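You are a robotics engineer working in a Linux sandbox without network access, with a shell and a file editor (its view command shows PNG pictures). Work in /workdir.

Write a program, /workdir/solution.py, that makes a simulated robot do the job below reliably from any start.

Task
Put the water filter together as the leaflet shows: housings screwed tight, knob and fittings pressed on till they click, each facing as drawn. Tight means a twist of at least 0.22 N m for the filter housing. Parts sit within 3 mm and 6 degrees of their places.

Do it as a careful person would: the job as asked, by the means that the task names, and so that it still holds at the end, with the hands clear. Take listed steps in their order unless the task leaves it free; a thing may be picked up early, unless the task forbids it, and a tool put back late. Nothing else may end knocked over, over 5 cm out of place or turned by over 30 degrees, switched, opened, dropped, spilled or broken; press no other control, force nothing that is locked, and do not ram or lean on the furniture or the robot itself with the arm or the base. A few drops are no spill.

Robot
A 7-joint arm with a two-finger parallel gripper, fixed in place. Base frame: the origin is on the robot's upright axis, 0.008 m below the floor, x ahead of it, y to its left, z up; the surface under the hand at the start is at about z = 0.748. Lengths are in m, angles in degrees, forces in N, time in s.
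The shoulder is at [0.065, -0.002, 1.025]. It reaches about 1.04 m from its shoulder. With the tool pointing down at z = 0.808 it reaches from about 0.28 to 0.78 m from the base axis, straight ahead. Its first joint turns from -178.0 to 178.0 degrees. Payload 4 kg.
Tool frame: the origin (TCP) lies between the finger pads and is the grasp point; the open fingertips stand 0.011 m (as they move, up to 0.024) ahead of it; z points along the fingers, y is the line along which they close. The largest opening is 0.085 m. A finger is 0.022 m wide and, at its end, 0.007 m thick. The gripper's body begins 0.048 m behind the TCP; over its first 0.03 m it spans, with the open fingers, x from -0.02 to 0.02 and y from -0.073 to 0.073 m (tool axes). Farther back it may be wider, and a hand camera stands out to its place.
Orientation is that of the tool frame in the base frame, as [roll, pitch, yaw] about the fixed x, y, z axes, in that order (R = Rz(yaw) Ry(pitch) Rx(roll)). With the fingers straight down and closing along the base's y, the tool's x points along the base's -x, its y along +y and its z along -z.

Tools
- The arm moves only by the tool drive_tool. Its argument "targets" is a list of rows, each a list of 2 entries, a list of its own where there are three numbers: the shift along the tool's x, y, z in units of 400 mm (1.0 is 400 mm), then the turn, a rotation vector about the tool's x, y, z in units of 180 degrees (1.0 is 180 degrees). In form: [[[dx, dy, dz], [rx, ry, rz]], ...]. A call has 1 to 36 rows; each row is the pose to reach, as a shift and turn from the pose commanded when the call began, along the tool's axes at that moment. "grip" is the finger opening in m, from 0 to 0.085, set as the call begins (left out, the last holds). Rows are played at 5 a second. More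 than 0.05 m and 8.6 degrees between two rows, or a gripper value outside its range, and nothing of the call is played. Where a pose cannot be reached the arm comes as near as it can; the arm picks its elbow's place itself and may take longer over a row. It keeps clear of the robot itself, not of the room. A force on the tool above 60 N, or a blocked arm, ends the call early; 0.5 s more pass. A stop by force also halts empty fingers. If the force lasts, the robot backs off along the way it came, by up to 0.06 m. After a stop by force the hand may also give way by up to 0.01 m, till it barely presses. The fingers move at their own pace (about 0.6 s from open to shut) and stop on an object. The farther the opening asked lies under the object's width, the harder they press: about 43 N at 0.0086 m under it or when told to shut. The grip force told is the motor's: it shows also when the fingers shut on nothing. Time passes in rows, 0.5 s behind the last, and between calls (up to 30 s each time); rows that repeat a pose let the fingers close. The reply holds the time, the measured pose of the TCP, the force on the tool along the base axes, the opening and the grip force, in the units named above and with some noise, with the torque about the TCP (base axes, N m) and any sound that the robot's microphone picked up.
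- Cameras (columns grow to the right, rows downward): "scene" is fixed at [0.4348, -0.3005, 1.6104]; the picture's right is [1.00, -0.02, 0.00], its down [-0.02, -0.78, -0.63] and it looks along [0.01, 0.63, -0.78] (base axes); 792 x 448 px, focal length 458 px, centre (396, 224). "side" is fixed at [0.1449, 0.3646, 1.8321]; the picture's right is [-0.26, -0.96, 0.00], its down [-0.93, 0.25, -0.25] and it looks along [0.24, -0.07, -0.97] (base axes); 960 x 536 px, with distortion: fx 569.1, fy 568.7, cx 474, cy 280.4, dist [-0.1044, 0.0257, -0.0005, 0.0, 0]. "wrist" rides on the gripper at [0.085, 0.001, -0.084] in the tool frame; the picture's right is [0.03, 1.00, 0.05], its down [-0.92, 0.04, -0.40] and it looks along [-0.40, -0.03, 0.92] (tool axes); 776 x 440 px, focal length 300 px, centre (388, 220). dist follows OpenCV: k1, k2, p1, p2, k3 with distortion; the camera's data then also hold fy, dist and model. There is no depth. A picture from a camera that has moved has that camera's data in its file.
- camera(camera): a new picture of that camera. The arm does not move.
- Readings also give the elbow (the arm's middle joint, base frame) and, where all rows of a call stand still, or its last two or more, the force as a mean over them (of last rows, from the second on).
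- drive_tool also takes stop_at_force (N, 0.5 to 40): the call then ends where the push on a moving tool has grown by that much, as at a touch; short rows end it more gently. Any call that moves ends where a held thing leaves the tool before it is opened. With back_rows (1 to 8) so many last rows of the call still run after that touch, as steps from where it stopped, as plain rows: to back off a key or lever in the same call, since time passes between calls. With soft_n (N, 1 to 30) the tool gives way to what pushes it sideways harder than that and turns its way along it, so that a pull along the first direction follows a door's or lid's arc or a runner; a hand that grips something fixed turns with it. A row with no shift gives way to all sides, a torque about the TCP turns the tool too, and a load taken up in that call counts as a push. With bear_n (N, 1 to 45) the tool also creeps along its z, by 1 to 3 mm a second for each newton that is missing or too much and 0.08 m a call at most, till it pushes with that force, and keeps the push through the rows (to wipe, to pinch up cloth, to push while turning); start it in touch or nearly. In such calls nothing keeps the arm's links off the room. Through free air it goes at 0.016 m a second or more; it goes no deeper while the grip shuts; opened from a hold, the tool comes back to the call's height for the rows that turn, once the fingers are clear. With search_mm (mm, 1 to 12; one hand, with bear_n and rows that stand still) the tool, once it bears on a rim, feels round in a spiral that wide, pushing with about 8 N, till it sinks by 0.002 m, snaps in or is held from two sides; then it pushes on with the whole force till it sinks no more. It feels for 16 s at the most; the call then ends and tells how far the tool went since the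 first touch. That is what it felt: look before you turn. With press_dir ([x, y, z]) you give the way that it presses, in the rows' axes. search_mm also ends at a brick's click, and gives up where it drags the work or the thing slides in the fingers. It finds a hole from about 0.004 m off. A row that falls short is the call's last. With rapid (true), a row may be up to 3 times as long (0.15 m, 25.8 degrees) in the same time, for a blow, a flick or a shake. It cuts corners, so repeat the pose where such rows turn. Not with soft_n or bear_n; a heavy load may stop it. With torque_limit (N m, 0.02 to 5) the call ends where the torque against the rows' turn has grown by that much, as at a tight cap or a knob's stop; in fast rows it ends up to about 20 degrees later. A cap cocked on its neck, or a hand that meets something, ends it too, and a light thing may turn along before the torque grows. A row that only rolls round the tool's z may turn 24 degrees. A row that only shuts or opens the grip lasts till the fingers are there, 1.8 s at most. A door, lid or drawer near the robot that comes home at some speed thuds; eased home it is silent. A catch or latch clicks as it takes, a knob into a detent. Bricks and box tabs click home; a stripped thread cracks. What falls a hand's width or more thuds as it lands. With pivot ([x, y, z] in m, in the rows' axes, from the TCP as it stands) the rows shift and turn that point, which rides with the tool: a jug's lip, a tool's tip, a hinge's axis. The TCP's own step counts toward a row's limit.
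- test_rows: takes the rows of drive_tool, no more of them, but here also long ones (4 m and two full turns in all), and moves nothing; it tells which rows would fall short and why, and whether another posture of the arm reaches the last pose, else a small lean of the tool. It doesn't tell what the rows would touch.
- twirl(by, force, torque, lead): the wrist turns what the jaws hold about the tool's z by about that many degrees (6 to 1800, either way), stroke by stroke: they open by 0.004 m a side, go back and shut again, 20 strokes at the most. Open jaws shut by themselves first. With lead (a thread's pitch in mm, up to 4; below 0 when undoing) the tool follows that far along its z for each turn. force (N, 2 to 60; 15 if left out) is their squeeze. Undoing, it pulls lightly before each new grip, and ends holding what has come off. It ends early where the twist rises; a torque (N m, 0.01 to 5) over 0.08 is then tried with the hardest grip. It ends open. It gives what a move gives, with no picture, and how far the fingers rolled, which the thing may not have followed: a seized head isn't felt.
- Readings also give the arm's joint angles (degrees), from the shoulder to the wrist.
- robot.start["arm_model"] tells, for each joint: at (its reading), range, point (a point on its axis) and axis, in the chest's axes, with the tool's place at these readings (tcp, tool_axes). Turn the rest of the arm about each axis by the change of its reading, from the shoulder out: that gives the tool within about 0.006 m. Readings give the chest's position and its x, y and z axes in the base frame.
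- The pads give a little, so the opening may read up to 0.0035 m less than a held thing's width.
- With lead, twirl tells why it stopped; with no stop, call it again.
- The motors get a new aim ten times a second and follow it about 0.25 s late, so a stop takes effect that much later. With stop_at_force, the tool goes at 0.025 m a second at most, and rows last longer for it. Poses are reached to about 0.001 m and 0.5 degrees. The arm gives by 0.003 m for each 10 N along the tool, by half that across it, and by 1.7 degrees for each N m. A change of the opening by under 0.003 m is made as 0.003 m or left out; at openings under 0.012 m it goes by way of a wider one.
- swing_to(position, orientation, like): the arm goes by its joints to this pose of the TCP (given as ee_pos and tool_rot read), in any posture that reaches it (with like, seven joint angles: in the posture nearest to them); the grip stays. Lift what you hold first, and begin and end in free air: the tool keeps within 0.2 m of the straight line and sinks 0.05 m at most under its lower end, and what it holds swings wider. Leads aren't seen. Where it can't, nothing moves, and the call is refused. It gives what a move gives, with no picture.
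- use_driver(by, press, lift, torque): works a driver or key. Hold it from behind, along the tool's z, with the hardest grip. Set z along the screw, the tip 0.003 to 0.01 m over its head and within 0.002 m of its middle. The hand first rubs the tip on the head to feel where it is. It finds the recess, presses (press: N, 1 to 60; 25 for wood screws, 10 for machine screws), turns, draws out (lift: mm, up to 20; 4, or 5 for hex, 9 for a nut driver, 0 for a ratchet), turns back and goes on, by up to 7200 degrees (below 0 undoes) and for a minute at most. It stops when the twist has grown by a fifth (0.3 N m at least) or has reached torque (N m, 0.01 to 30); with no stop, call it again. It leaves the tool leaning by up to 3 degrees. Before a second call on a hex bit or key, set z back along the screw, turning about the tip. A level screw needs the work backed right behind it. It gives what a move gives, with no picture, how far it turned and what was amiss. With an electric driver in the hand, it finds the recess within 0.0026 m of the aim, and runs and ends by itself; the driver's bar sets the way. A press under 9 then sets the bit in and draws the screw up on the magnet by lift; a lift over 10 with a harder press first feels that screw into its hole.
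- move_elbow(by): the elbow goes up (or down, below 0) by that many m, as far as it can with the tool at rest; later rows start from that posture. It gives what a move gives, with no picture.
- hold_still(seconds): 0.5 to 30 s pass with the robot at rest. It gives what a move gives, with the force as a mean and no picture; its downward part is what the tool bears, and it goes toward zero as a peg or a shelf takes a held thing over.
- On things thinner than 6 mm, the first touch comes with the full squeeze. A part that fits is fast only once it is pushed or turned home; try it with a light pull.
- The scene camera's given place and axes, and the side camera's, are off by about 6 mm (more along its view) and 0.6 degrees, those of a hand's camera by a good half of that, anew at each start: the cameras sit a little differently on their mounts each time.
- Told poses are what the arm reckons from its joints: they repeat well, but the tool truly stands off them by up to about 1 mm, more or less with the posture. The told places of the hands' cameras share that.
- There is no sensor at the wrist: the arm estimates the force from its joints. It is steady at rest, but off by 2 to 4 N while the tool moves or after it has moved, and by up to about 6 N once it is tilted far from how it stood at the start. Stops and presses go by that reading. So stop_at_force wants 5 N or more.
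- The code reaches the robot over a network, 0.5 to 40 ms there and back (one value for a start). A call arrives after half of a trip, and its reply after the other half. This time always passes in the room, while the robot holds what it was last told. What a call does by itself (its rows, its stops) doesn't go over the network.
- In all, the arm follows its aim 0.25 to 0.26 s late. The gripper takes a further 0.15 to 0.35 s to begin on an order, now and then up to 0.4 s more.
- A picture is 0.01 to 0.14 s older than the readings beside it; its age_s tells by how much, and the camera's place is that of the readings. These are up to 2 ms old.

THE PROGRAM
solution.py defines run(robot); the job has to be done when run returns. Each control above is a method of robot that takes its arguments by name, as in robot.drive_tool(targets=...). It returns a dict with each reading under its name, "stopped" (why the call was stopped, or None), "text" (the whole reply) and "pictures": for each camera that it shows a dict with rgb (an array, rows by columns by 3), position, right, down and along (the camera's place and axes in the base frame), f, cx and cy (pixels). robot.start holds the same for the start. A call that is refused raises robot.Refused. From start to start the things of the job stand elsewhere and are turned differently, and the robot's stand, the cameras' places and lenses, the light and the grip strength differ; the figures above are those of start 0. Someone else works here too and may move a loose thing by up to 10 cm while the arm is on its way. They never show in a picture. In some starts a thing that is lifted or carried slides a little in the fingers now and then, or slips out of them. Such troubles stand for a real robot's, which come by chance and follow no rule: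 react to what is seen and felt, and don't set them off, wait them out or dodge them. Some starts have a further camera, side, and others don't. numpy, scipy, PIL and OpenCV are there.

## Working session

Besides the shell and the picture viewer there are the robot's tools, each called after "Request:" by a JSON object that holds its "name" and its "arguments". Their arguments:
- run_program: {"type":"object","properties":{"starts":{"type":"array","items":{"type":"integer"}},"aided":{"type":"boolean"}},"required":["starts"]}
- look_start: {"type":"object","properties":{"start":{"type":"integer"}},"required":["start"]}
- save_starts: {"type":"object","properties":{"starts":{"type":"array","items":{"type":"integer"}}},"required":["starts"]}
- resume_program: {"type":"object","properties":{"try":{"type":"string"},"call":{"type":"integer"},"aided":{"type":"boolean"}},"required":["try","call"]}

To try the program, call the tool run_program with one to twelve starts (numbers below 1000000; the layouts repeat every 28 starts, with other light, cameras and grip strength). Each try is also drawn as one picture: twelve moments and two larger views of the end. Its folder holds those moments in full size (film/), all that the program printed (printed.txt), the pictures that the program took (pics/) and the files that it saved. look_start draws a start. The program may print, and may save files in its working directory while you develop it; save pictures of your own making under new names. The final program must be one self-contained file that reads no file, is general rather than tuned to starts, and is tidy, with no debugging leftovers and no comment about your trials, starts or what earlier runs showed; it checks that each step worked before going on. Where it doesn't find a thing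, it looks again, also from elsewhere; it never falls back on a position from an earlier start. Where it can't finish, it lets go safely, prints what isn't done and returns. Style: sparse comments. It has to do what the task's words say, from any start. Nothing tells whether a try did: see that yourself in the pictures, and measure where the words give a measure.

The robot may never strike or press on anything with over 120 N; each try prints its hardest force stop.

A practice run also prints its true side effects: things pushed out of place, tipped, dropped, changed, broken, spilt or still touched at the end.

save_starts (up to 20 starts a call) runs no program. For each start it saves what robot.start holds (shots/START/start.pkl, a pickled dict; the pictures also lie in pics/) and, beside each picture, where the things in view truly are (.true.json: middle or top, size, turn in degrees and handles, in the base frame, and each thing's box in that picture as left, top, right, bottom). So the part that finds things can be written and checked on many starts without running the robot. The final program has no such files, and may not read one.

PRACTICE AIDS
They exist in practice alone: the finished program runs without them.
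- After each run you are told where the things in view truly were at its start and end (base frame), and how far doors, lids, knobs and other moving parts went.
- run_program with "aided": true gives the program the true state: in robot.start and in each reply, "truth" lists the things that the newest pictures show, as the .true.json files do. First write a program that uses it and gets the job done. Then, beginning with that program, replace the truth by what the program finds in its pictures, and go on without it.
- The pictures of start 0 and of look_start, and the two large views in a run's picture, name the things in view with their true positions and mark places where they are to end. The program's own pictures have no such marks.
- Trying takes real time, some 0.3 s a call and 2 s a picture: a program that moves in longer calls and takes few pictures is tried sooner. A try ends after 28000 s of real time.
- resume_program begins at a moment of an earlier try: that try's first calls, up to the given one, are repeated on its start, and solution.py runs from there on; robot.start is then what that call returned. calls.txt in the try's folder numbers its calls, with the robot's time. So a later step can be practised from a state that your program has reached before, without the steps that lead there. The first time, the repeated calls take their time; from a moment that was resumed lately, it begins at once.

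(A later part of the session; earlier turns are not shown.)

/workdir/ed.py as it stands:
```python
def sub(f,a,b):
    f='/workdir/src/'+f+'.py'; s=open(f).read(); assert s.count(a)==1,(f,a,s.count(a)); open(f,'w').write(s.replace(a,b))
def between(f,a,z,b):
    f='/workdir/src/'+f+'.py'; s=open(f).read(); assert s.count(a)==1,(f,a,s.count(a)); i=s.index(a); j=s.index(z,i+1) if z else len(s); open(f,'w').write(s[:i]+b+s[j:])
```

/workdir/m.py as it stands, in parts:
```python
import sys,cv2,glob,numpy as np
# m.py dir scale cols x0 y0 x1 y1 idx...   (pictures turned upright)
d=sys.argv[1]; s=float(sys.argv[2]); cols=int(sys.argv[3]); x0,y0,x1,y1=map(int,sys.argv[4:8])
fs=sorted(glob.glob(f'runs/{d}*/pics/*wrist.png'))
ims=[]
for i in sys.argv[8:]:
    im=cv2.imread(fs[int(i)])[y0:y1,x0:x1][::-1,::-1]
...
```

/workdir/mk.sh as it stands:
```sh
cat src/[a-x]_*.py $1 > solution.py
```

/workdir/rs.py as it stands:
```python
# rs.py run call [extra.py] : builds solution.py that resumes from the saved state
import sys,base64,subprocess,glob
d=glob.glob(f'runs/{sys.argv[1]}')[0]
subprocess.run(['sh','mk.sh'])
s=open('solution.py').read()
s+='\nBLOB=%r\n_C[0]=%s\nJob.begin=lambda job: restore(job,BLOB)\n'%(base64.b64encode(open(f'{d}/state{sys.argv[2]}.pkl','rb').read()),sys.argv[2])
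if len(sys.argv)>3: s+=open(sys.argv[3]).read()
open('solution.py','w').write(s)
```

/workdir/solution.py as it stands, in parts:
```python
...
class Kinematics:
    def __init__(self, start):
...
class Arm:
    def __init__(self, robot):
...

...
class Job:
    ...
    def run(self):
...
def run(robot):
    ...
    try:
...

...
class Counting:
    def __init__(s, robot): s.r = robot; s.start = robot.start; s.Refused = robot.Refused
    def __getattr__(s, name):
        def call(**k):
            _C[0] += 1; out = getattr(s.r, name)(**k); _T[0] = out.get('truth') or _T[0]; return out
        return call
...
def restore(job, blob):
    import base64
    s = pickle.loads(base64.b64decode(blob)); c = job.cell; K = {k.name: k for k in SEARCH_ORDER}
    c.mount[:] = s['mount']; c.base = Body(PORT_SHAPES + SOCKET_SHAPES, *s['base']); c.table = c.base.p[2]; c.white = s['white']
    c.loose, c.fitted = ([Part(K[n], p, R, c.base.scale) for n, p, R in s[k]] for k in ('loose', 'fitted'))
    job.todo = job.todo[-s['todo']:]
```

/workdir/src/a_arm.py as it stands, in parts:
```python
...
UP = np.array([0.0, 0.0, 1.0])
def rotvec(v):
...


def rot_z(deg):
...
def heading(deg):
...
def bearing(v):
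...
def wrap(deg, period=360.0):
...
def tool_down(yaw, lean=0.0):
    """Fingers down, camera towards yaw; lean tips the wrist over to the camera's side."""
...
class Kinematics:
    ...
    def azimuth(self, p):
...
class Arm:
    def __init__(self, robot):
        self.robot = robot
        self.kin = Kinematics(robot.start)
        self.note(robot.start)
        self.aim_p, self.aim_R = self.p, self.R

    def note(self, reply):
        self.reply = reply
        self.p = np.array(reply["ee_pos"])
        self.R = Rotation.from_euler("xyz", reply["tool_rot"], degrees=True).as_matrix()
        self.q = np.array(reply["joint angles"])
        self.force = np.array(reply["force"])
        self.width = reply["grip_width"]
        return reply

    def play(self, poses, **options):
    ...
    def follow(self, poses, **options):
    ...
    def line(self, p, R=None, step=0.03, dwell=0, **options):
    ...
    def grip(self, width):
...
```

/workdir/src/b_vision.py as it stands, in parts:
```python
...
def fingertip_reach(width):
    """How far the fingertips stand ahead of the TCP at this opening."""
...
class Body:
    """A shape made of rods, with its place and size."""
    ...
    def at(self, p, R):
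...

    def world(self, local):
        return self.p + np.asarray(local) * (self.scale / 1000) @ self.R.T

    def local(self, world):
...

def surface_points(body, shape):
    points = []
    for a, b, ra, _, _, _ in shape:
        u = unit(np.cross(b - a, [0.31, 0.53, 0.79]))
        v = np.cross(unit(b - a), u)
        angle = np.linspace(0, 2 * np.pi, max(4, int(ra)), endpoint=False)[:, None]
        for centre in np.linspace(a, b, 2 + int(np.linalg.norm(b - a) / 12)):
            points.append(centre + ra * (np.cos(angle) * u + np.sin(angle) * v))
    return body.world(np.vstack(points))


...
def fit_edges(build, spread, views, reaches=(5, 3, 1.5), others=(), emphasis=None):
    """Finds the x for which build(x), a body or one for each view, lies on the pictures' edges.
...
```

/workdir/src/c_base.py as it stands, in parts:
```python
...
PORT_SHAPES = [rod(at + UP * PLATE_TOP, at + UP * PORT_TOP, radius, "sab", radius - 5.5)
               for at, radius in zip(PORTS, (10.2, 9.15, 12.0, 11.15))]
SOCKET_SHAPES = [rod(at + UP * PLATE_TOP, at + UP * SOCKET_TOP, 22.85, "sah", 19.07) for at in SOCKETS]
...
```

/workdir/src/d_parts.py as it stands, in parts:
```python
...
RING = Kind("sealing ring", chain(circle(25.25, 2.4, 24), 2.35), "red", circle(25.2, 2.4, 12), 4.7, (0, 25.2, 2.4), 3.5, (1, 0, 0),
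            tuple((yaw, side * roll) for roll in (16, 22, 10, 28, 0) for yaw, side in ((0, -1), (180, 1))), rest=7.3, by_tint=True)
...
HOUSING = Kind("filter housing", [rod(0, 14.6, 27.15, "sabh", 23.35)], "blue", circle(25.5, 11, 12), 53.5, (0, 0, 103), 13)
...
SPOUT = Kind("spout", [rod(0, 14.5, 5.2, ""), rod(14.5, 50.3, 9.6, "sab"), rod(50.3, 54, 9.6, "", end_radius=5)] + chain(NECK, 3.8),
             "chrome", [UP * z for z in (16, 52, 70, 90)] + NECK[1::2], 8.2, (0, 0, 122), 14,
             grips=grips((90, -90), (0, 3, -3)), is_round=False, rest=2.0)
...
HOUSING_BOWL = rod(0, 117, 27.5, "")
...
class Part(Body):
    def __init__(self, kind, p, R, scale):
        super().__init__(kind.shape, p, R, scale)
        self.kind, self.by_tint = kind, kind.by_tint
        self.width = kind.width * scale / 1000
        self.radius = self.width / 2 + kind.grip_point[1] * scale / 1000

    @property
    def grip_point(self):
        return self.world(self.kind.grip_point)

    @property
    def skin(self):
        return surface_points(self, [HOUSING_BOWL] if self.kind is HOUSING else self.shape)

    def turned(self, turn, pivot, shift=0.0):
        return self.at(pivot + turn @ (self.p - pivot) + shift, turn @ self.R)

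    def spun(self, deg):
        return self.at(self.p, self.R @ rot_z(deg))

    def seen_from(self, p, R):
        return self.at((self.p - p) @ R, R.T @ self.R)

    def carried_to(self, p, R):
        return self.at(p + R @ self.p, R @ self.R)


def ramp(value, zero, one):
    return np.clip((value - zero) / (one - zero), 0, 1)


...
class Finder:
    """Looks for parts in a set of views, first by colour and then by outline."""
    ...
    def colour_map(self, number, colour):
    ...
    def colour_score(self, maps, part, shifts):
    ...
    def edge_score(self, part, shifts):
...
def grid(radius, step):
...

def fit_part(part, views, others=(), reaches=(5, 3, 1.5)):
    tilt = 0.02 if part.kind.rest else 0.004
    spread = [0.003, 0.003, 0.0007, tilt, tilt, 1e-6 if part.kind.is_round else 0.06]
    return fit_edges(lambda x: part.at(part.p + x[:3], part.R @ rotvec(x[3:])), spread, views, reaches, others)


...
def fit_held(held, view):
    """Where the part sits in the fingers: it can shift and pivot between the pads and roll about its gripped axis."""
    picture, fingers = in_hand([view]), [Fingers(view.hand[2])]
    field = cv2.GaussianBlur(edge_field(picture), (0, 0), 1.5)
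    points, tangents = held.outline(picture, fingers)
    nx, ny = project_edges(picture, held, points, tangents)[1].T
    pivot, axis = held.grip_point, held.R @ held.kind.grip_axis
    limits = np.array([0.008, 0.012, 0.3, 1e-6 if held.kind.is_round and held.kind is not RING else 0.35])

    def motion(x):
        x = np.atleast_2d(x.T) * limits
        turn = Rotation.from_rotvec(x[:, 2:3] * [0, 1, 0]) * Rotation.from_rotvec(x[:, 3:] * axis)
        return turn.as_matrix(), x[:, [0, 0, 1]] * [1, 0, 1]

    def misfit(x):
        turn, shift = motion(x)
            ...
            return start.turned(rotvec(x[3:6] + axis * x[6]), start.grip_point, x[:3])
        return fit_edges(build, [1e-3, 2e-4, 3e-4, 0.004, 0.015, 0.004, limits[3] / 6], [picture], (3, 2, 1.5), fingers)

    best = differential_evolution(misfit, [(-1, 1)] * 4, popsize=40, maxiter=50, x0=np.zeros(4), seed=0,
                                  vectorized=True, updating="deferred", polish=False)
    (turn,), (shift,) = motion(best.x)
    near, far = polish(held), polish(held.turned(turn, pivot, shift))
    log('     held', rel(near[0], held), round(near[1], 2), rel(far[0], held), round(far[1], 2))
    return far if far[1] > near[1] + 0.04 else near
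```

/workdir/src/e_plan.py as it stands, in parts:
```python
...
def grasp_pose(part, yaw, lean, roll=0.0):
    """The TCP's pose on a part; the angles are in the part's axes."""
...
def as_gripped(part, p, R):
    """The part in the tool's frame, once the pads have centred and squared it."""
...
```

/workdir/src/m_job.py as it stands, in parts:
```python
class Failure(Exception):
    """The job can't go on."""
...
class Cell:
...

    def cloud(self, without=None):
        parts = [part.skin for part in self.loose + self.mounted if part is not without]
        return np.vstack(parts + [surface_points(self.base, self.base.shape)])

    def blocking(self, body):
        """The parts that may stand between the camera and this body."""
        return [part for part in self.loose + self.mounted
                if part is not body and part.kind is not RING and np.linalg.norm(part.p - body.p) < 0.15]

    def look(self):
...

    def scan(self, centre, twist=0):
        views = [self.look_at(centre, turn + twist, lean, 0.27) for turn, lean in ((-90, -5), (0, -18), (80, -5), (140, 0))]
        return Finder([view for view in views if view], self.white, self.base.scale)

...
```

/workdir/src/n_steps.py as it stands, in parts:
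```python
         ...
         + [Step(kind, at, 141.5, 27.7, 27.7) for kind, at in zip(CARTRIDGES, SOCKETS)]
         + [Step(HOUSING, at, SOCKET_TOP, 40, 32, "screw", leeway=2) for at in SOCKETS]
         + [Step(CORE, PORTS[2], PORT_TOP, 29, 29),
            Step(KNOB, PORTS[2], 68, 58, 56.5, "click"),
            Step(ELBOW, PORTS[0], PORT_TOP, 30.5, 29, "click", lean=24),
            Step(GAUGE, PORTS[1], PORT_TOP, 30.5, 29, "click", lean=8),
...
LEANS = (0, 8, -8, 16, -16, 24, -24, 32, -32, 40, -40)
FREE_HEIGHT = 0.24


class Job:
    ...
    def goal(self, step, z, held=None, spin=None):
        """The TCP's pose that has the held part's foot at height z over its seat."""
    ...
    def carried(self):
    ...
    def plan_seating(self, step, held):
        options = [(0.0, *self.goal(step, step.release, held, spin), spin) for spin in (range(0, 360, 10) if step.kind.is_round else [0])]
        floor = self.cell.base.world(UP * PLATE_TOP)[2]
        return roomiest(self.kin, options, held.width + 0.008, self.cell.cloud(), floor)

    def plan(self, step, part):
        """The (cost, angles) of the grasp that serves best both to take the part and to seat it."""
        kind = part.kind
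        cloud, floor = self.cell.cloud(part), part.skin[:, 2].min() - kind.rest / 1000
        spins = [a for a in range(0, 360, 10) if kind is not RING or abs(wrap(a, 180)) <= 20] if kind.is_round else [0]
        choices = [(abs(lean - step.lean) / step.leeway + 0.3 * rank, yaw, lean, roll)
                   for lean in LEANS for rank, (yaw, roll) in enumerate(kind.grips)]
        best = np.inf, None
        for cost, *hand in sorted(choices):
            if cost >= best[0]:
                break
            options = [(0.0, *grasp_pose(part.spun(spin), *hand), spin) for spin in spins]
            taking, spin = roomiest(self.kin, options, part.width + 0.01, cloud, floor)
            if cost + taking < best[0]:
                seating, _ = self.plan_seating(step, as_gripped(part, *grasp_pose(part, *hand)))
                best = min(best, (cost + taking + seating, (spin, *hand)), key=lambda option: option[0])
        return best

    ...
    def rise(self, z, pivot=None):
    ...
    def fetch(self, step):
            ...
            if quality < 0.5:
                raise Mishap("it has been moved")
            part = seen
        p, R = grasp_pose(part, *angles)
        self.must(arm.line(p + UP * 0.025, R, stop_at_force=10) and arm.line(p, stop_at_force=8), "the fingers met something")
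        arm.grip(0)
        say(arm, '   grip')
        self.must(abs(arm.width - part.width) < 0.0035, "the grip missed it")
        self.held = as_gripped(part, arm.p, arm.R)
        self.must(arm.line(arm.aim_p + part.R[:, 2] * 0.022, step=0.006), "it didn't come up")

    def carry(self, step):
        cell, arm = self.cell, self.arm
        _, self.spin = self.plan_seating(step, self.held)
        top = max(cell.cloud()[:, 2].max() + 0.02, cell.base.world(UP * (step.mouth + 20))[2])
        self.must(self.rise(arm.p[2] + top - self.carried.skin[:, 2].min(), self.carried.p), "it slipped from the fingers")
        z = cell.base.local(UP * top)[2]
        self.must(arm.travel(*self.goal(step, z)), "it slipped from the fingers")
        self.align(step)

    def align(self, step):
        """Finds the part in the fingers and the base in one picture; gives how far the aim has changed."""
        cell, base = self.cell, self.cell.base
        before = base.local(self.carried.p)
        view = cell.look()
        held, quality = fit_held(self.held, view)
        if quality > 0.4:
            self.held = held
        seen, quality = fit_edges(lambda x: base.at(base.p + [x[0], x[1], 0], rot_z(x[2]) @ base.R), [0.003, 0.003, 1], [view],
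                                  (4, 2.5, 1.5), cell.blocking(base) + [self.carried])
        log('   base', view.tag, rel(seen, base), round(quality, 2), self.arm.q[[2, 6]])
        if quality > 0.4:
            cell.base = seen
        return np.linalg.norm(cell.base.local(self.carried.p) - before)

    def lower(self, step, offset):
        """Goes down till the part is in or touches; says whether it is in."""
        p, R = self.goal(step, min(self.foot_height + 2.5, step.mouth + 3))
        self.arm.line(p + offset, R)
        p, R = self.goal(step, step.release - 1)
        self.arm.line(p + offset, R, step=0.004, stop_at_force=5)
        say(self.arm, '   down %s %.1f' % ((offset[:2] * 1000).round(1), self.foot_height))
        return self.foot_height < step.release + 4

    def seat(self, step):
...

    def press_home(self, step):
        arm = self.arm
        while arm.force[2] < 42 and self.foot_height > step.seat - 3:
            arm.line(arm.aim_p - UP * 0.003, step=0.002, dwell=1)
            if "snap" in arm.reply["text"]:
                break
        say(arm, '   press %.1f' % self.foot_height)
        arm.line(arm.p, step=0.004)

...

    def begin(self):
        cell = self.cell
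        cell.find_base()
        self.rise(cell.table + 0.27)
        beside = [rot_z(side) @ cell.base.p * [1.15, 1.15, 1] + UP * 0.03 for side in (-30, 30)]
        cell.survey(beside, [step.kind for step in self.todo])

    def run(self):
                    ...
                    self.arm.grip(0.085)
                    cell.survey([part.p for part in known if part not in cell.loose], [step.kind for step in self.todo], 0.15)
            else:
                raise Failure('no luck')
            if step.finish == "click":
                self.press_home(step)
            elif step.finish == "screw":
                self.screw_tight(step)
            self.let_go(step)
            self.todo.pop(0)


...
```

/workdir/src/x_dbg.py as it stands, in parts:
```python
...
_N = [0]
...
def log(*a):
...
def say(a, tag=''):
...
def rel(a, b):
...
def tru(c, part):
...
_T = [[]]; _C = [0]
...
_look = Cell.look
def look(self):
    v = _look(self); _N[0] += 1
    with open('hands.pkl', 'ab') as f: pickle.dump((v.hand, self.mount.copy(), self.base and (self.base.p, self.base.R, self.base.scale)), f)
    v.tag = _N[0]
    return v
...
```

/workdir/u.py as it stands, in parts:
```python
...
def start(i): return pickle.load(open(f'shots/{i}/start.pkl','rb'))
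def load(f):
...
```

```bash
cd /workdir && sed -n '/^valve core [0-9]/,$p' runs/012*/log.txt | grep -v -E "^   (look|grip)" | cut -c1-130; grep -E "^   base" runs/012*/log.txt | awk '{printf "%s %s %s; ", $2,$3,$4}' | sed 's/,0.0\/0.0,0.0//g'
```

```text
valve core 725.0 call 321
   plan 4.37 (90, 0, 0, 0) (665,141,761.9 y0 t1.0)
     held 0.1,0.1,0.1/-0.0,-0.4,-0.0 0.61 -3.0,0.0,3.6/0.1,-0.2,0.0 0.68
   base 83 -1.1,-0.7,0.0/0.0,0.0,-0.5 0.85 [-28.6 146.3]
     held 0.4,0.1,0.0/-0.0,0.3,0.0 0.66 -0.1,0.1,0.7/-0.0,0.5,0.0 0.68
   base 84 -0.1,0.3,0.0/0.0,0.0,0.0 0.76 [-25.4 139.5]
   down [0. 0.] 39.0 e 0.0 0.0 0.0 F 1.1 3.5 2.6 w 20.0 40.5 stopped in row 4: touch
     held -0.1,-0.1,-0.0/0.0,-0.0,-0.0 0.71 -0.3,-0.1,0.3/0.0,0.0,-0.0 0.7
   base 85 0.1,-0.1,0.0/0.0,0.0,-0.0 0.83 [-25.7 139.5]
   down [0.7 0. ] 39.4 e 0.0 0.0 0.0 F -0.4 1.8 -0.2 w 20.0 40.2 stopped in row 5: touch
   down [0.4 0.6] 40.7 e 0.0 0.0 0.0 F 0.3 2.5 0.8 w 20.0 40.7 stopped in row 2: touch
   down [-0.3  0.6] 28.1 e 1.7 0.3 0.1 F 2.3 1.1 0.5 w 20.0 40.6
   check 86 -0.0,0.1,-0.3/0.1,-0.2,0.0 0.78
   truth [ 41.7 -39.2] yaw -148.8 tilt 0 [29.5 68.3]
knob 761.3 call 351
   plan 0.87 (50, 0, -8, 0) (745,189,760.3 y0 t0.0)
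     held -0.6,0.2,0.1/-0.0,-0.4,-0.0 0.7 -1.1,0.2,1.0/-0.0,-0.3,-0.0 0.76
   base 89 -0.1,-0.4,0.0/0.0,0.0,-0.0 0.77 [ 12.7 -44.4]
     held 0.1,-0.1,0.1/-0.0,0.3,-0.0 0.74 -0.1,-0.1,0.4/-0.0,0.5,-0.0 0.75
   base 90 0.4,0.6,0.0/0.0,0.0,0.1 0.75 [ 11.4 -44.9]
   down [0. 0.] 66.5 e 0.0 0.0 0.0 F -0.6 3.8 0.0 w 26.4 40.7 stopped in row 4: touch
     held -0.0,0.2,0.1/0.0,-0.1,0.0 0.79 -0.0,0.2,0.1/0.0,-0.1,0.0 0.79
   base 91 -0.3,-0.4,0.0/0.0,0.0,-0.0 0.72 [ 11.4 -44.9]
   down [0.7 0. ] 56.5 e -0.5 -0.4 -0.5 F -0.2 2.8 -0.1 w 26.4 40.9
   press 51.9 e 0.7 0.5 15.8 F -6.2 -3.2 31.2 w 26.4 40.6
   check 92 0.4,0.1,0.6/-0.0,0.1,0.0 0.89
hose elbow 802.6 call 385
   plan 4.15 (0, 180, 24, 0) (612,208,762.1 y-154 t1.2)
     held -1.1,0.2,0.3/-0.2,-1.3,-0.4 0.38 1.8,0.1,-5.8/-0.3,2.2,-0.8 0.34
   base 95 0.2,0.4,0.0/0.0,0.0,-0.1 0.82 [-3.3 41.2]
     held -1.2,-0.1,0.1/0.4,-0.8,0.5 0.41 1.1,-0.2,-4.6/-0.6,3.2,-1.7 0.43
   base 96 -0.6,-0.5,0.0/0.0,0.0,-0.3 0.7 [-3.6 35.8]
   down [0. 0.] 41.4 e 0.0 0.0 0.0 F -0.1 0.8 0.6 w 19.2 41.2 stopped in row 4: touch
     held 0.7,0.2,-0.1/0.1,0.1,0.1 0.45 3.8,0.1,-4.5/-0.3,4.9,-0.8 0.45
   base 97 -0.0,0.6,0.0/0.0,0.0,0.0 0.7 [-4.  35.9]
   down [0.7 0. ] 42.8 e 0.0 0.0 0.0 F 0.4 2.4 1.2 w 19.2 40.6 stopped in row 3: touch
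   down [0.4 0.6] 42.7 e 0.0 0.0 0.0 F 0.7 1.2 -0.9 w 19.2 41.4 stopped in row 3: touch
   down [-0.3  0.6] 43.5 e 0.0 0.0 0.0 F -0.7 1.4 -0.8 w 19.2 40.9 stopped in row 3: touch
   down [-0.7  0. ] 41.6 e 0.0 0.0 0.0 F 0.3 0.5 0.5 w 19.2 40.9 stopped in row 4: touch
   down [-0.4 -0.6] 42.2 e 0.0 0.0 0.0 F -0.9 1.3 0.4 w 19.2 40.9 stopped in row 3: touch
   down [ 0.4 -0.6] 41.7 e 0.0 0.0 0.0 F 0.3 0.4 0.1 w 19.2 40.8 stopped in row 3: touch
     held -0.1,-0.3,-0.1/-0.1,0.1,-0.6 0.44 3.1,-0.3,-4.3/-1.2,5.1,-2.8 0.47
   base 98 -0.5,-0.3,0.0/0.0,0.0,-0.0 0.71 [-4.5 35.9]
   down [1.4 0. ] 42.5 e 0.0 0.0 0.0 F -1.1 0.4 0.5 w 19.2 40.8 stopped in row 3: touch
   down [1.1 0.8] 43.4 e 0.0 0.0 0.0 F -2.0 -0.1 0.1 w 19.2 40.5 stopped in row 3: touch
   down [0.4 1.3] 42.8 e 0.0 0.0 0.0 F -1.0 -0.2 -0.3 w 19.2 40.6 stopped in row 3: touch
   down [-0.4  1.3] 43.6 e 0.0 0.0 0.0 F -0.3 1.3 0.8 w 19.2 40.8 stopped in row 3: touch
   down [-1.1  0.8] 42.9 e 0.0 0.0 0.0 F 1.2 1.0 1.2 w 19.2 41.1 stopped in row 4: touch
   down [-1.4  0. ] 41.7 e 0.0 0.0 0.0 F 2.4 1.4 1.8 w 19.2 40.7 stopped in row 3: touch
   down [-1.1 -0.8] 43.4 e 0.0 0.0 0.0 F -0.6 1.6 0.7 w 19.2 41.0 stopped in row 3: touch
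   down [-0.4 -1.3] 41.0 e 0.0 0.0 0.0 F 0.2 2.2 -1.2 w 19.2 40.9 stopped in row 4: touch
   down [ 0.4 -1.3] 29.9 e -0.5 -0.2 0.4 F 0.5 1.6 1.9 w 19.2 40.5
   press 28.8 e 0.1 0.5 11.2 F -0.7 -1.7 20.3 w 19.2 40.9 heard: snap
   check 99 -0.0,-0.1,-0.5/0.2,0.2,-0.3 0.56
   truth [-123.   -39.8] yaw 1.6 tilt 0 [29.5 74.1]
pressure gauge 862.8 call 444
   plan 0.42 (0, -90, 8, 0) (710,269,761.2 y-124 t0.4)
     held 0.8,0.7,-0.5/-0.6,-0.2,0.1 0.68 0.8,0.7,-0.5/-0.5,-0.2,0.1 0.67
   base 102 0.9,0.0,0.0/0.0,0.0,0.3 0.86 [-33.2 128.6]
     held -0.4,-0.3,-0.4/-0.0,-0.3,-0.0 0.79 -0.4,-0.2,-0.6/-0.1,-0.6,0.0 0.79
   base 103 0.0,0.2,0.0/0.0,0.0,0.0 0.82 [-26.8 121.5]
   down [0. 0.] 31.0 e 0.0 0.0 0.0 F -1.6 1.7 2.4 w 40.0 40.4 stopped in row 5: touch
   press 29.5 e -0.4 0.0 13.4 F -6.3 -5.0 27.8 w 40.0 40.7 heard: snap
   check 104 0.1,0.1,0.0/-0.1,0.1,-0.1 0.85
   truth [-40.9 -39. ] yaw 0.3 tilt 0 [29.5 95.5]
spout 896.9 call 470
   plan 0.0 (0, 90, 0, 0) (726,83,763.0 y-61 t3.0)
     held 0.0,-0.4,0.0/0.2,0.4,-0.6 0.66 0.0,-0.4,0.0/0.2,0.4,-0.6 0.66
   base 107 -0.4,-0.5,0.0/0.0,0.0,-0.1 0.7 [ -1.6 -14. ]
     held 0.8,-0.3,-0.1/0.3,0.7,-0.8 0.79 0.8,-0.3,0.0/0.3,0.7,-1.0 0.78
   base 108 0.4,0.1,0.0/0.0,0.0,0.0 0.76 [ -1.9 -15.2]
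   down [0. 0.] 31.4 e 0.3 0.3 1.9 F -1.4 2.4 3.5 w 8.8 40.6
   press 30.3 e 2.1 0.4 15.8 F -3.8 -1.1 27.6 w 8.8 41.0 heard: snap
   check 109 -0.2,-0.1,0.3/-0.1,0.6,-0.4 0.66
17 -0.1,0.2,0.1 0.85; 18 1.5,1.2,0.6 0.55; 19 -1.2,-0.9,-0.4 0.71; 23 0.0,-0.6,-0.2 0.86; 24 -0.1,0.4,-0.1 0.81; 28 0.1,-0.9,0.1 0.79; 29 1.0,0.1,0.2 0.68; 33 -1.4,0.4,-0.1 0.81; 34 0.2,0.5,-0.0 0.69; 38 -0.4,-0.6,-0.1 0.8; 39 0.5,0.3,0.0 0.62; 43 -0.4,-0.1,-0.0 0.84; 44 0.6,-0.4,0.0 0.6; 48 0.0,0.4,0.1 0.79; 49 -0.2,0.1,0.1 0.79; 50 0.1,0.1,0.0 0.77; 54 -0.1,-0.2,0.1 0.86; 55 0.1,0.2,-0.2 0.82; 56 -0.0,-0.1,-0.1 0.82; 60 0.2,-0.5,-0.1 0.85; 61 -0.3,-0.3,-0.0 0.84; 62 0.1,0.2,0.1 0.86; 63 0.2,-0.1,-0.0 0.84; 67 -0.3,0.3,0.1 0.76; 68 -0.7,-0.6,-0.5 0.58; 72 -2.7,2.3,-1.1 0.51; 73 -1.7,-0.8,-0.4 0.5; 77 0.3,-0.6,-0.7 0.55; 78 -1.3,-1.6,-1.0 0.7; 79 0.1,-0.1,0.0 0.65; 83 -1.1,-0.7,-0.5 0.85; 84 -0.1,0.3,0.0 0.76; 85 0.1,-0.1,-0.0 0.83; 89 -0.1,-0.4,-0.0 0.77; 90 0.4,0.6,0.1 0.75; 91 -0.3,-0.4,-0.0 0.72; 95 0.2,0.4,-0.1 0.82; 96 -0.6,-0.5,-0.3 0.7; 97 -0.0,0.6,0.0 0.7; 98 -0.5,-0.3,-0.0 0.71; 102 0.9,0.0,0.3 0.86; 103 0.0,0.2,0.0 0.82; 107 -0.4,-0.5,-0.1 0.7; 108 0.4,0.1,0.0 0.76; 
```

View /workdir/runs/012_start1/film.png

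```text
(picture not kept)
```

```bash
cd /workdir && python m.py 012 2 4 295 240 490 440 84 86 90 92 96 19 24 30; ls v pics start0/pics | head -50 | tr '\n' ' '
```

```text
pics:  start0/pics: 000_scene.json 000_scene.png 000_side.json 000_side.png 000_wrist.json 000_wrist.png  v: scene_0.jpg scene_12.jpg scene_18.jpg scene_24.jpg scene_6.jpg side_0.jpg side_12.jpg side_18.jpg side_24.jpg side_6.jpg wrist_0.jpg wrist_12.jpg wrist_18.jpg wrist_24.jpg wrist_6.jpg z.png z1.png 
```

View /workdir/v/z.png

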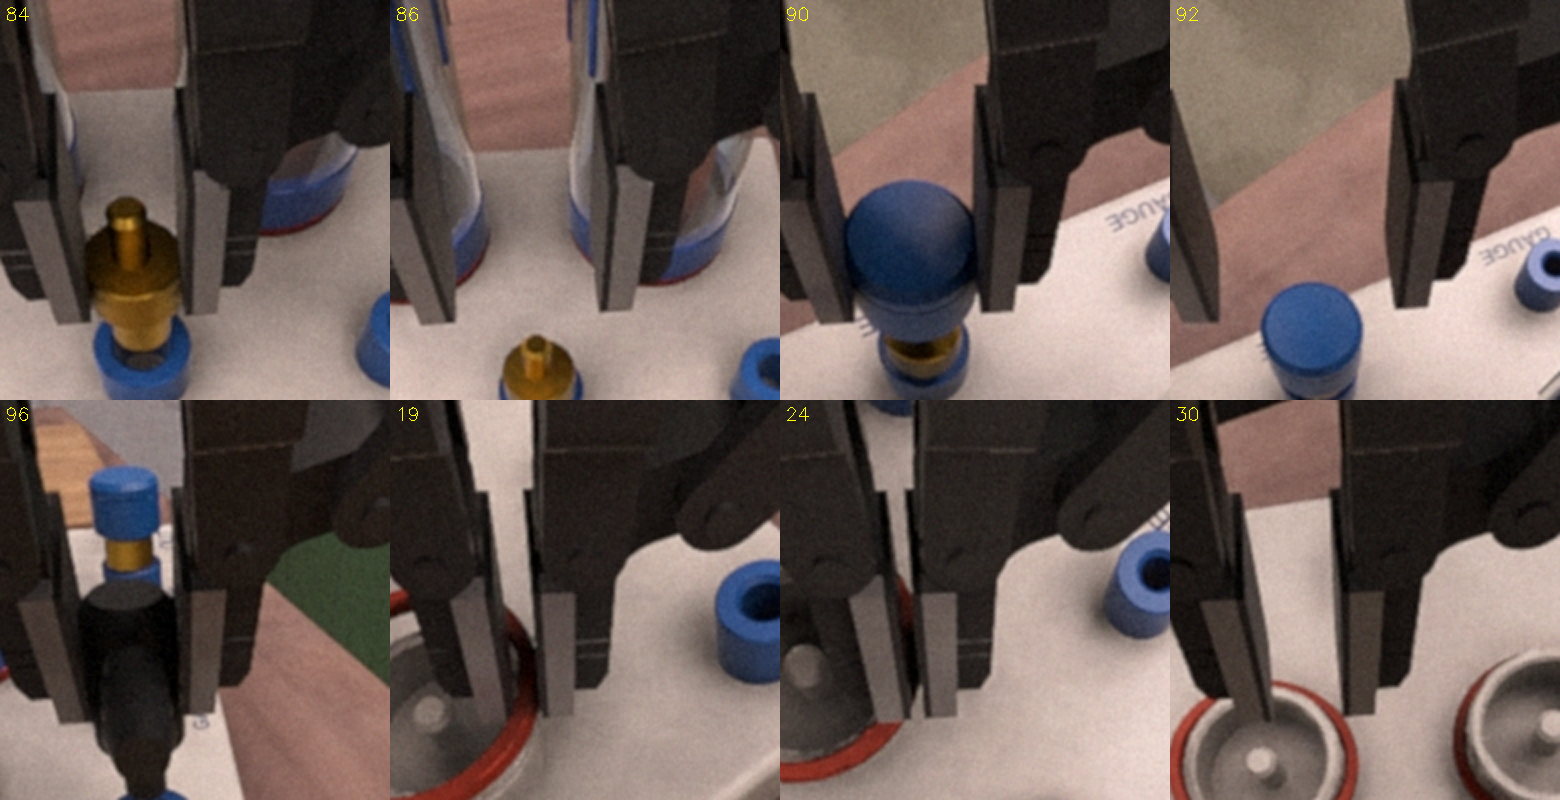

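```bash
cd /workdir && cat > e4.py <<'E'
def _run(robot):
    j=Job(robot); j.begin(); c=j.cell; a=j.arm; step=j.todo[0]
    j.fetch(step); j.carry(step); j.seat(step)
    def yaws():
        c.look(); a.line(a.aim_p,dwell=2)
        b=[t for t in _T[0] if t['name']=='filter base']; h=[t for t in _T[0] if t['name']=='filter housing' and t['centre'][1]>.4]
        return 'Tz %.2f Fz %.1f tool %.1f'%(a.reply['torque'][2],a.force[2],bearing(a.R[:,0])),[(t['yaw'],t['centre']) for t in b+h]
    log(*yaws())
    for k in range(4):
        a.note(robot.twirl(by=450,force=20,torque=0.06,lead=3.0)); a.aim_p,a.aim_R=a.p,a.R; say(a,'twirl %.1f'%j.foot_height); done='stopped' in a.reply['text']; log(*yaws(),a.q[6])
        if done: break
    a.line(a.aim_p,rot_z(a.q[6]+40)@a.aim_R); a.line(a.aim_p,rot_z(-10)@a.aim_R); log(*yaws()); a.grip(0); log(*yaws())
    for k in range(14):
        a.line(a.aim_p,rot_z(-4)@a.aim_R); h='heard' in a.reply['text']; log(*yaws(),h)
E
python rs.py 012_start1 250 e4.py
```

```text
(no output)
```

Request:
{"name": "resume_program", "arguments": {"try": "012_start1", "call": 250, "aided": true}}

```text
start 1: the program crashed; ended at 355 s after 0 calls; force stops 0; side effects: none; picture: runs/013_start1/film.png
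truly, at the start (base frame, m): filter base middle [0.426, 0.369, 0.768], turned -65.0 degrees; sealing ring middle [0.312, 0.759, 0.77], turned -146.0 degrees; core tube middle [0.203, 0.686, 0.819], turned -102.0 degrees; white sediment cartridge middle [0.187, 0.55, 0.813], turned 148.0 degrees; sealing ring middle [0.361, 0.687, 0.77], turned -133.0 degrees; core tube middle [0.239, 0.619, 0.819], turned 176.0 degrees; black carbon cartridge middle [0.231, 0.494, 0.813], turned 46.0 degrees; sealing ring middle [0.403, 0.615, 0.77], turned -163.0 degrees; core tube middle [0.298, 0.569, 0.819], turned -37.0 degrees; orange ceramic cartridge middle [0.136, 0.625, 0.813], turned 130.0 degrees; valve core middle [0.666, 0.141, 0.782], turned 30.0 degrees; filter housing middle [0.528, 0.177, 0.82], turned 151.0 degrees; filter housing middle [0.554, 0.066, 0.82], turned 31.0 degrees; filter housing middle [0.617, 0.016, 0.82], turned -75.0 degrees; hose elbow middle [0.624, 0.213, 0.785], turned -155.0 degrees; pressure gauge middle [0.712, 0.269, 0.794], turned -125.0 degrees
truly, at the end (base frame, m): filter base middle [0.426, 0.369, 0.768], turned -65.0 degrees; sealing ring middle [0.488, 0.305, 0.785], turned 103.0 degrees; core tube middle [0.488, 0.304, 0.833], turned -125.0 degrees; white sediment cartridge middle [0.417, 0.458, 0.827], turned 154.0 degrees; sealing ring middle [0.417, 0.458, 0.776], turned -170.0 degrees; core tube middle [0.452, 0.381, 0.833], turned 142.0 degrees; black carbon cartridge middle [0.452, 0.381, 0.827], turned 111.0 degrees; sealing ring middle [0.453, 0.381, 0.776], turned 111.0 degrees; core tube middle [0.417, 0.458, 0.833], turned -52.0 degrees; orange ceramic cartridge middle [0.488, 0.305, 0.827], turned -174.0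 degrees; valve core middle [0.666, 0.141, 0.782], turned 30.0 degrees; filter housing middle [0.528, 0.177, 0.82], turned 151.0 degrees; filter housing middle [0.554, 0.066, 0.82], turned 31.0 degrees; filter housing middle [0.617, 0.016, 0.82], turned -75.0 degrees; hose elbow middle [0.624, 0.213, 0.785], turned -155.0 degrees; pressure gauge middle [0.712, 0.269, 0.794], turned -125.0 degrees
Traceback (most recent call last):
  File "solution.py", line 1219, in run
    def run(robot): _run(Counting(robot))
                    ~~~~^^^^^^^^^^^^^^^^^
  File "solution.py", line 1238, in _run
    j=Job(robot); j.begin(); c=j.cell; a=j.arm; step=j.todo[0]
  File "solution.py", line 981, in __init__
    self.cell = Cell(robot)
                ~~~~^^^^^^^
  File "solution.py", line 866, in __init__
    self.first_view = View(robot.start["pictures"]["wrist"], self.mount, (arm.p, arm.R, arm.width))
                           ~~~~~~~~~~~~~~~~~~~~~~~^^^^^^^^^
KeyError: 'wrist'
```

```bash
cd /workdir && tail -n +9 runs/013*/log.txt | cut -c1-190
```

```text
tail: cannot open 'runs/013*/log.txt' for reading: No such file or directory
```

```bash
cd /workdir && python - <<'E'
from ed import *
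sub('x_dbg',"    def __init__(s, robot): s.r = robot; s.start = robot.start; s.Refused = robot.Refused","""    def __init__(s, robot):
        s.r = robot; s.start = dict(robot.start); s.Refused = robot.Refused
        if 'START' in globals():
            import base64; s.start = pickle.loads(base64.b64decode(START)); s.start['pictures']['wrist']['rgb'] = np.zeros((440, 776, 3), np.uint8)""")
sub('x_dbg',"    job.todo = job.todo[-s['todo']:]","    job.todo = job.todo[-s['todo']:]; a = job.arm; a.note(job.robot.hold_still(seconds=0.5)); a.aim_p, a.aim_R = a.p, a.R")
E
cat > rs.py <<'E'
# rs.py run call [extra.py] : builds solution.py that resumes from the saved state
import sys,base64,subprocess,glob,pickle,os
d=glob.glob(f'runs/{sys.argv[1]}')[0]
subprocess.run(['sh','mk.sh'])
s=open('solution.py').read()
st=pickle.load(open(d+'/start.pkl' if os.path.exists(d+'/start.pkl') else 'shots/%s/start.pkl'%d.split('start')[1],'rb'))
st['pictures']={'wrist':{k:v for k,v in st['pictures']['wrist'].items() if k!='rgb'}}
s+='\nSTART=%r\nBLOB=%r\n_C[0]=%s\nJob.begin=lambda job: restore(job,BLOB)\n'%(base64.b64encode(pickle.dumps(st)),base64.b64encode(open(f'{d}/state{sys.argv[2]}.pkl','rb').read()),sys.argv[2])
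if len(sys.argv)>3: s+=open(sys.argv[3]).read()
open('solution.py','w').write(s)
E
python - <<'E'
from ed import *
sub('x_dbg',"def run(robot): _run(Counting(robot))","""def run(robot):
    r = Counting(robot)
    with open('start.pkl', 'wb') as f: pickle.dump(dict(r.start, pictures={'wrist': {k: v for k, v in r.start['pictures']['wrist'].items() if k != 'rgb'}}), f)
    _run(r)""")
E
python rs.py 012_start1 250 e4.py
```

```text
(no output)
```

Request:
{"name": "resume_program", "arguments": {"try": "012_start1", "call": 250, "aided": true}}

```text
start 1: the program ran to its end; ended at 526 s after 78 calls; force stops 0; side effects: wf housing2 is still touched; picture: runs/014_start1/film.png
truly, at the start (base frame, m): filter base middle [0.426, 0.369, 0.768], turned -65.0 degrees; sealing ring middle [0.312, 0.759, 0.77], turned -146.0 degrees; core tube middle [0.203, 0.686, 0.819], turned -102.0 degrees; white sediment cartridge middle [0.187, 0.55, 0.813], turned 148.0 degrees; sealing ring middle [0.361, 0.687, 0.77], turned -133.0 degrees; core tube middle [0.239, 0.619, 0.819], turned 176.0 degrees; black carbon cartridge middle [0.231, 0.494, 0.813], turned 46.0 degrees; sealing ring middle [0.403, 0.615, 0.77], turned -163.0 degrees; core tube middle [0.298, 0.569, 0.819], turned -37.0 degrees; orange ceramic cartridge middle [0.136, 0.625, 0.813], turned 130.0 degrees; valve core middle [0.666, 0.141, 0.782], turned 30.0 degrees; filter housing middle [0.528, 0.177, 0.82], turned 151.0 degrees; filter housing middle [0.554, 0.066, 0.82], turned 31.0 degrees; filter housing middle [0.617, 0.016, 0.82], turned -75.0 degrees; hose elbow middle [0.624, 0.213, 0.785], turned -155.0 degrees; pressure gauge middle [0.712, 0.269, 0.794], turned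 -125.0 degrees
truly, at the end (base frame, m): filter base middle [0.417, 0.362, 0.768], turned -71.0 degrees; sealing ring middle [0.472, 0.292, 0.785], turned 97.0 degrees; core tube middle [0.473, 0.292, 0.833], turned -130.0 degrees; white sediment cartridge middle [0.418, 0.451, 0.827], turned 148.0 degrees; sealing ring middle [0.417, 0.451, 0.776], turned -177.0 degrees; core tube middle [0.445, 0.371, 0.833], turned 136.0 degrees; black carbon cartridge middle [0.444, 0.371, 0.827], turned 105.0 degrees; sealing ring middle [0.445, 0.371, 0.776], turned 105.0 degrees; core tube middle [0.418, 0.452, 0.833], turned -58.0 degrees; orange ceramic cartridge middle [0.473, 0.292, 0.827], turned -179.0 degrees; valve core middle [0.666, 0.141, 0.782], turned 30.0 degrees; filter housing middle [0.528, 0.177, 0.82], turned 151.0 degrees; filter housing middle [0.554, 0.066, 0.82], turned 31.0 degrees; filter housing middle [0.417, 0.452, 0.839], turned 10.0 degrees; hose elbow middle [0.624, 0.213, 0.785], turned -155.0 degrees; pressure gauge middle [0.712, 0.269, 0.794], turned -125.0 degrees
```

```bash
cd /workdir && tail -n +9 runs/014*/log.txt | cut -c1-190
```

```text
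   down [0. 0.] 41.8 e 0.0 0.0 0.0 F -1.6 3.3 1.2 w 54.0 38.9 stopped in row 2: touch
Tz 0.00 Fz 0.8 tool 95.2 [(-65.0, [0.426, 0.369, 0.768]), (17.0, [0.416, 0.458, 0.847])]
twirl 38.6 e 0.0 0.0 0.0 F -1.2 2.2 0.2 w 68.4 0.0 fingers rolled: 450.0 strokes: 4
Tz -0.10 Fz 0.3 tool 5.0 [(-65.0, [0.426, 0.369, 0.768]), (-74.0, [0.416, 0.458, 0.844])] -46.6
twirl 35.4 e 0.0 0.0 0.0 F 1.6 0.7 -0.4 w 68.0 0.0 fingers rolled: 450.0 strokes: 4
Tz -0.16 Fz -0.4 tool -85.0 [(-65.0, [0.426, 0.369, 0.768]), (-164.0, [0.416, 0.458, 0.84])] -125.6
twirl 34.4 e 0.0 0.0 0.0 F -0.9 0.7 -0.1 w 68.0 0.1 fingers rolled: 167.0 strokes: 4 stopped: the twist at the wrist rose to the torque asked for
Tz -0.07 Fz 0.0 tool -17.7 [(-64.0, [0.425, 0.369, 0.768]), (22.0, [0.415, 0.458, 0.839])] -66.7
Tz -0.02 Fz -0.9 tool -54.4 [(-64.0, [0.425, 0.369, 0.768]), (22.0, [0.415, 0.458, 0.839])]
Tz 0.13 Fz 0.3 tool -54.4 [(-64.0, [0.425, 0.369, 0.768]), (22.0, [0.415, 0.458, 0.839])]
Tz 0.37 Fz -2.0 tool -57.3 [(-65.0, [0.426, 0.369, 0.768]), (20.0, [0.416, 0.458, 0.839])] False
Tz 0.56 Fz -1.8 tool -61.2 [(-65.0, [0.426, 0.369, 0.768]), (19.0, [0.416, 0.459, 0.839])] False
Tz 0.79 Fz -0.1 tool -64.7 [(-67.0, [0.424, 0.367, 0.768]), (16.0, [0.417, 0.457, 0.839])] False
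Tz 0.82 Fz 0.6 tool -68.8 [(-68.0, [0.423, 0.367, 0.768]), (15.0, [0.417, 0.456, 0.839])] False
Tz 0.77 Fz 0.3 tool -72.8 [(-68.0, [0.422, 0.366, 0.768]), (14.0, [0.418, 0.455, 0.839])] False
Tz 0.77 Fz 0.4 tool -77.1 [(-68.0, [0.422, 0.366, 0.768]), (14.0, [0.418, 0.455, 0.839])] False
Tz 0.56 Fz 1.1 tool -81.4 [(-68.0, [0.422, 0.366, 0.768]), (14.0, [0.418, 0.455, 0.839])] False
Tz 0.34 Fz 0.7 tool -85.9 [(-68.0, [0.422, 0.366, 0.768]), (14.0, [0.418, 0.455, 0.839])] False
Tz 0.90 Fz 1.6 tool -88.8 [(-68.0, [0.422, 0.366, 0.768]), (13.0, [0.418, 0.455, 0.839])] False
Tz 1.01 Fz 1.1 tool -92.5 [(-70.0, [0.419, 0.364, 0.768]), (12.0, [0.417, 0.453, 0.839])] False
Tz 1.04 Fz 3.4 tool -97.0 [(-71.0, [0.418, 0.362, 0.768]), (10.0, [0.417, 0.452, 0.839])] False
Tz 0.83 Fz 0.3 tool -100.9 [(-71.0, [0.417, 0.362, 0.768]), (10.0, [0.417, 0.452, 0.839])] False
Tz 0.70 Fz 1.2 tool -105.3 [(-71.0, [0.417, 0.362, 0.768]), (10.0, [0.417, 0.452, 0.839])] False
Tz 0.48 Fz 0.6 tool -109.9 [(-71.0, [0.417, 0.362, 0.768]), (10.0, [0.417, 0.452, 0.839])] False
```

```bash
cd /workdir && python - <<'E'
from ed import *
sub('a_arm','''        self.note(robot.start)
        self.aim_p, self.aim_R = self.p, self.R
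''','''        self.clicks = 0
        self.note(robot.start)
        self.settle()
''')
sub('a_arm','''        self.width = reply["grip_width"]
        return reply
''','''        self.twist = reply["torque"][2]
        self.width = reply["grip_width"]
        self.clicks += any("snap" in line or "click" in line for line in reply["text"].splitlines() if "heard" in line)
        return reply

    def settle(self):
        """Counts further moves from where the tool is, which takes out the error that it stands with."""
        self.aim_p, self.aim_R = self.p, self.R
''')
sub('d_parts','''    @property
    def skin(self):
        return surface_points(self, [HOUSING_BOWL] if self.kind is HOUSING else self.shape)
''','''    @property
    def hull(self):
        return Body([HOUSING_BOWL], self.p, self.R, self.scale) if self.kind is HOUSING else self

    @property
    def skin(self):
        return surface_points(self.hull)
''')
sub('b_vision','''def surface_points(body, shape):
    points = []
    for a, b, ra, _, _, _ in shape:''','''def surface_points(body):
    points = []
    for a, b, ra, _, _, _ in body.shape:''')
sub('d_parts','near[1] + 0.04','near[1] + 0.13')
sub('d_parts','is not RING else 0.35','is not RING else 0.45')
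sub('d_parts','def fit_part(','''def ring_on_socket(seated, finder):
    """The likeliest way for a ring to lie on its socket: flat on the plate, on the rim, or caught aslant."""
    middle = seated.world(UP * 2.4)
    slants = [seated.turned(rotvec(heading(yaw) * np.radians(tilt)), middle, UP * seated.radius * np.radians(tilt) + UP * lift)
              for tilt, lift in ((7, 0), (14, 0), (14, 0.003), (7, 0.007)) for yaw in range(0, 360, 30)]
    shifts = grid(0.001, 0.001)
    maps = [finder.colour_map(n, RING.colour) for n in range(len(finder.views))]
    return max([seated, seated.at(seated.p + UP * 0.012, seated.R)] + slants,
               key=lambda ring: (finder.edge_score(ring, shifts) * finder.colour_score(maps, ring, shifts)).max())


def fit_part(''')
between('m_job','    def cloud(','    def look(self)','''    def cloud(self, without=None):
        return np.vstack([part.skin for part in self.loose + self.mounted if part is not without] + [self.base.p])

    def blocking(self, body, within=0.15):
        """What may stand between the camera and this body."""
        return [part.hull for part in self.loose + self.mounted
                if part is not body and part.kind is not RING and np.linalg.norm(part.p - body.p) < within]

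''')
sub('m_job','    def scan(self','''    def track_base(self, views, pivot, spread, carried):
        base = Body(PORT_SHAPES + [(*socket[:5], "sh") for socket in SOCKET_SHAPES], self.base.p, self.base.R, self.base.scale)
        seen, quality = fit_edges(lambda x: base.turned(rot_z(x[2]), base.world(pivot), [x[0], x[1], 0]), spread, views,
                                  (5, 3, 2, 1.5), self.blocking(base) + carried)
        log('   base', views[0].tag, (1000 * (seen.world(pivot) - base.world(pivot)))[:2].round(1), round(bearing(seen.R[:, 0]) - bearing(base.R[:, 0]), 1), round(quality, 2), self.arm.q[[2, 6]])
        if quality > 0.45:
            self.base = self.base.at(seen.p, seen.R)
        return quality > 0.45

    def scan(self''')
s=open('src/d_parts.py').read(); i=s.index('    def turned('); j=s.index('\n\ndef ramp'); m=s[i:j]
open('src/d_parts.py','w').write(s[:i-1]+s[j:])
sub('b_vision','    def world(self',m+'\n    def world(self')
sub('n_steps','''        options = [(0.0, *self.goal(step, step.release, held, spin), spin) for spin in (range(0, 360, 10) if step.kind.is_round else [0])]
''','''        poses = [(*self.goal(step, step.release, held, spin), spin) for spin in (range(0, 360, 10) if step.kind.is_round else [0])]
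        options = [(0.3 * (1 + R[:, 0] @ self.cell.base.R[:, 1]), p, R, spin) for p, R, spin in poses]
''')
sub('n_steps','options = [(0.0, *grasp_pose(part.spun(spin)','options = [((kind is RING) * (wrap(spin, 180) / 15) ** 2, *grasp_pose(part.spun(spin)')
sub('n_steps','''        self.align(step)

''','''        self.align(step, (0.004, 0.004, 1.5))

''')
between('n_steps','    def align(','    def lower','''    def align(self, step, spread=(5e-4, 5e-4, 0.01)):
        """Finds the part in the fingers and the base in one picture; gives how far the aim has changed, in mm."""
        cell = self.cell
        before = cell.base.local(self.carried.p)
        view = cell.look()
        held, quality = fit_held(self.held, view)
        if quality > 0.3:
            self.held = held
        cell.track_base([view], step.at, spread, [self.carried.hull])
        self.arm.settle()
        return np.linalg.norm(cell.base.local(self.carried.p) - before)

''')
between('n_steps','    def press_home','    def begin','''    def push(self, force, travel):
        """Pushes down by steps, up to that force or travel; says whether something clicked."""
        arm = self.arm
        clicks, lowest = arm.clicks, arm.p[2] - travel
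        while arm.clicks == clicks and arm.force[2] < force and arm.p[2] > lowest:
            if not arm.line(arm.aim_p - UP * 0.0025, step=0.002):
                break
        say(arm, '   push %.1f' % (1000 * (lowest + travel - arm.p[2])))
        arm.line(np.r_[arm.aim_p[:2], arm.p[2]], step=0.005)
        return arm.clicks > clicks

    def press_home(self, step):
        arm = self.arm
        part, clicked = self.carried, self.push(46, 0.004)
        self.let_go()
        if not clicked and step.kind is not SPOUT:
            arm.grip(0)
            R = arm.aim_R
            edge = R @ [-0.011 * np.sign(R[2, 0]) * (abs(R[2, 0]) > 0.07), 0, fingertip_reach(0)]
            top = np.r_[self.cell.base.world(step.at)[:2], part.skin[:, 2].max()]
            arm.line(top - edge + UP * 0.008)
            arm.line(top - edge - UP * 0.004, step=0.003, stop_at_force=5)
            clicked = self.push(50, 0.006)
            self.rise(arm.p[2] + 0.05)
            arm.grip(part.width + 0.009)
        if not clicked:
            print('no click', step.kind.name)

    def tighten(self):
        """One slow stroke with the hardest grip; gives the twist that the housing stood."""
        arm = self.arm
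        self.turn_wrist(-50)
        arm.line(arm.aim_p, rot_z(-10) @ arm.aim_R, dwell=2)
        idle = arm.twist
        arm.grip(0)
        for _ in range(10):
            arm.line(arm.aim_p, rot_z(-2.5) @ arm.aim_R, dwell=2)
            twist = arm.twist - idle
            log('    twist %.2f' % twist)
            if twist > TIGHT:
                break
        arm.grip(self.held.width + 0.012)
        return twist

    def turn_wrist(self, to):
        arm = self.arm
        turns = np.linspace(0, arm.q[6] - to, int(abs(arm.q[6] - to) / 8) + 2)[1:]
        arm.follow([(arm.aim_p, rot_z(turn) @ arm.aim_R) for turn in turns])

    def screw_tight(self, step):
        arm = self.arm
        for _ in range(12):
            reply = arm.note(self.robot.twirl(by=720, force=20, torque=0.07, lead=2.8))
            arm.settle()
            say(arm, '   twirl %.1f' % self.foot_height)
            if "twist" in reply["text"] and self.tighten() > TIGHT:
                return self.let_go()
        raise Failure("a housing doesn't come tight")

    def let_go(self):
        part, self.held = self.held, None
        self.arm.grip(part.width + 0.009)
        self.rise(self.arm.p[2] + 0.05)

    def seat_ring(self, seated):
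        """A ring that has caught on its socket is pushed down with a finger on either side."""
        arm, cell = self.arm, self.cell
        opening = 0.0457 * seated.scale + 0.002
        for attempt in range(4):
            arm.grip(0.085)
            view = cell.look()
            ring = ring_on_socket(seated, Finder([view], cell.white, seated.scale))
            log('   ring', view.tag, rel(ring, seated)); arm.line(arm.aim_p); tru(cell, seated)
            if ring is seated:
                return
            outwards = self.kin.azimuth(seated.p)
            R = tool_down(outwards + wrap(bearing(ring.R[:, 2]) + 90 + 30 * attempt - outwards, 180))
            p = seated.p + UP * (fingertip_reach(opening) + 0.005)
            arm.line(p + UP * 0.04, R, grip=opening)
            arm.settle()
            arm.line(p + UP * 0.022, R)
            arm.line(p, step=0.004, stop_at_force=9)
            say(arm, '   ring push %.1f' % (1000 * (arm.p[2] - p[2])))
            arm.line(p + UP * 0.06)

    def inspect(self, step):
        cell, base = self.cell, self.cell.base
        part = Part(step.kind, base.world(step.at + UP * step.seat), base.R, base.scale)
        if step.kind is RING:
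            self.seat_ring(part)
        view = cell.look()
        spread = [0.001, 0.001, 0.003, 0.01, 0.01, 1e-6 if part.kind.is_round else 0.06]
        seen, quality = fit_edges(lambda x: part.at(part.p + x[:3], rotvec(x[3:]) @ part.R), spread, [view], others=cell.blocking(part) + [base])
        self.rise(cell.table + FREE_HEIGHT)
        log('   check', view.tag, rel(seen, part), round(quality, 2)); tru(cell, part)
        cell.fitted.append(part.seen_from(base.p, base.R))

''')
sub('n_steps','''            self.let_go(step)
''','''            else:
                self.let_go()
            self.inspect(step)
''')
sub('n_steps','FREE_HEIGHT = 0.24','FREE_HEIGHT = 0.24\nTIGHT = 0.42    # N m, with room for the error of the reading')
sub('n_steps','40, 32, "screw"','40, 31.4, "screw"')
sub('n_steps','''        self.held = as_gripped(part, arm.p, arm.R)
''','''        self.held = as_gripped(part, arm.p, arm.R)
        keep('held', self.held); keep('part', part)
''')
open('src/x_dbg.py','a').write('''def keep(tag, p):
    with open('keep.pkl', 'ab') as f: pickle.dump((tag, _N[0], p.kind.name, p.p, p.R), f)
''')
E
sed -i 's/PORT_TOP, 29, 29)/PORT_TOP, 29.5, 29.5)/; s/30.5, 29, "click"/31, 29.5, "click"/' src/n_steps.py; sh mk.sh; python -c "import solution"
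```

```text
(no output)
```

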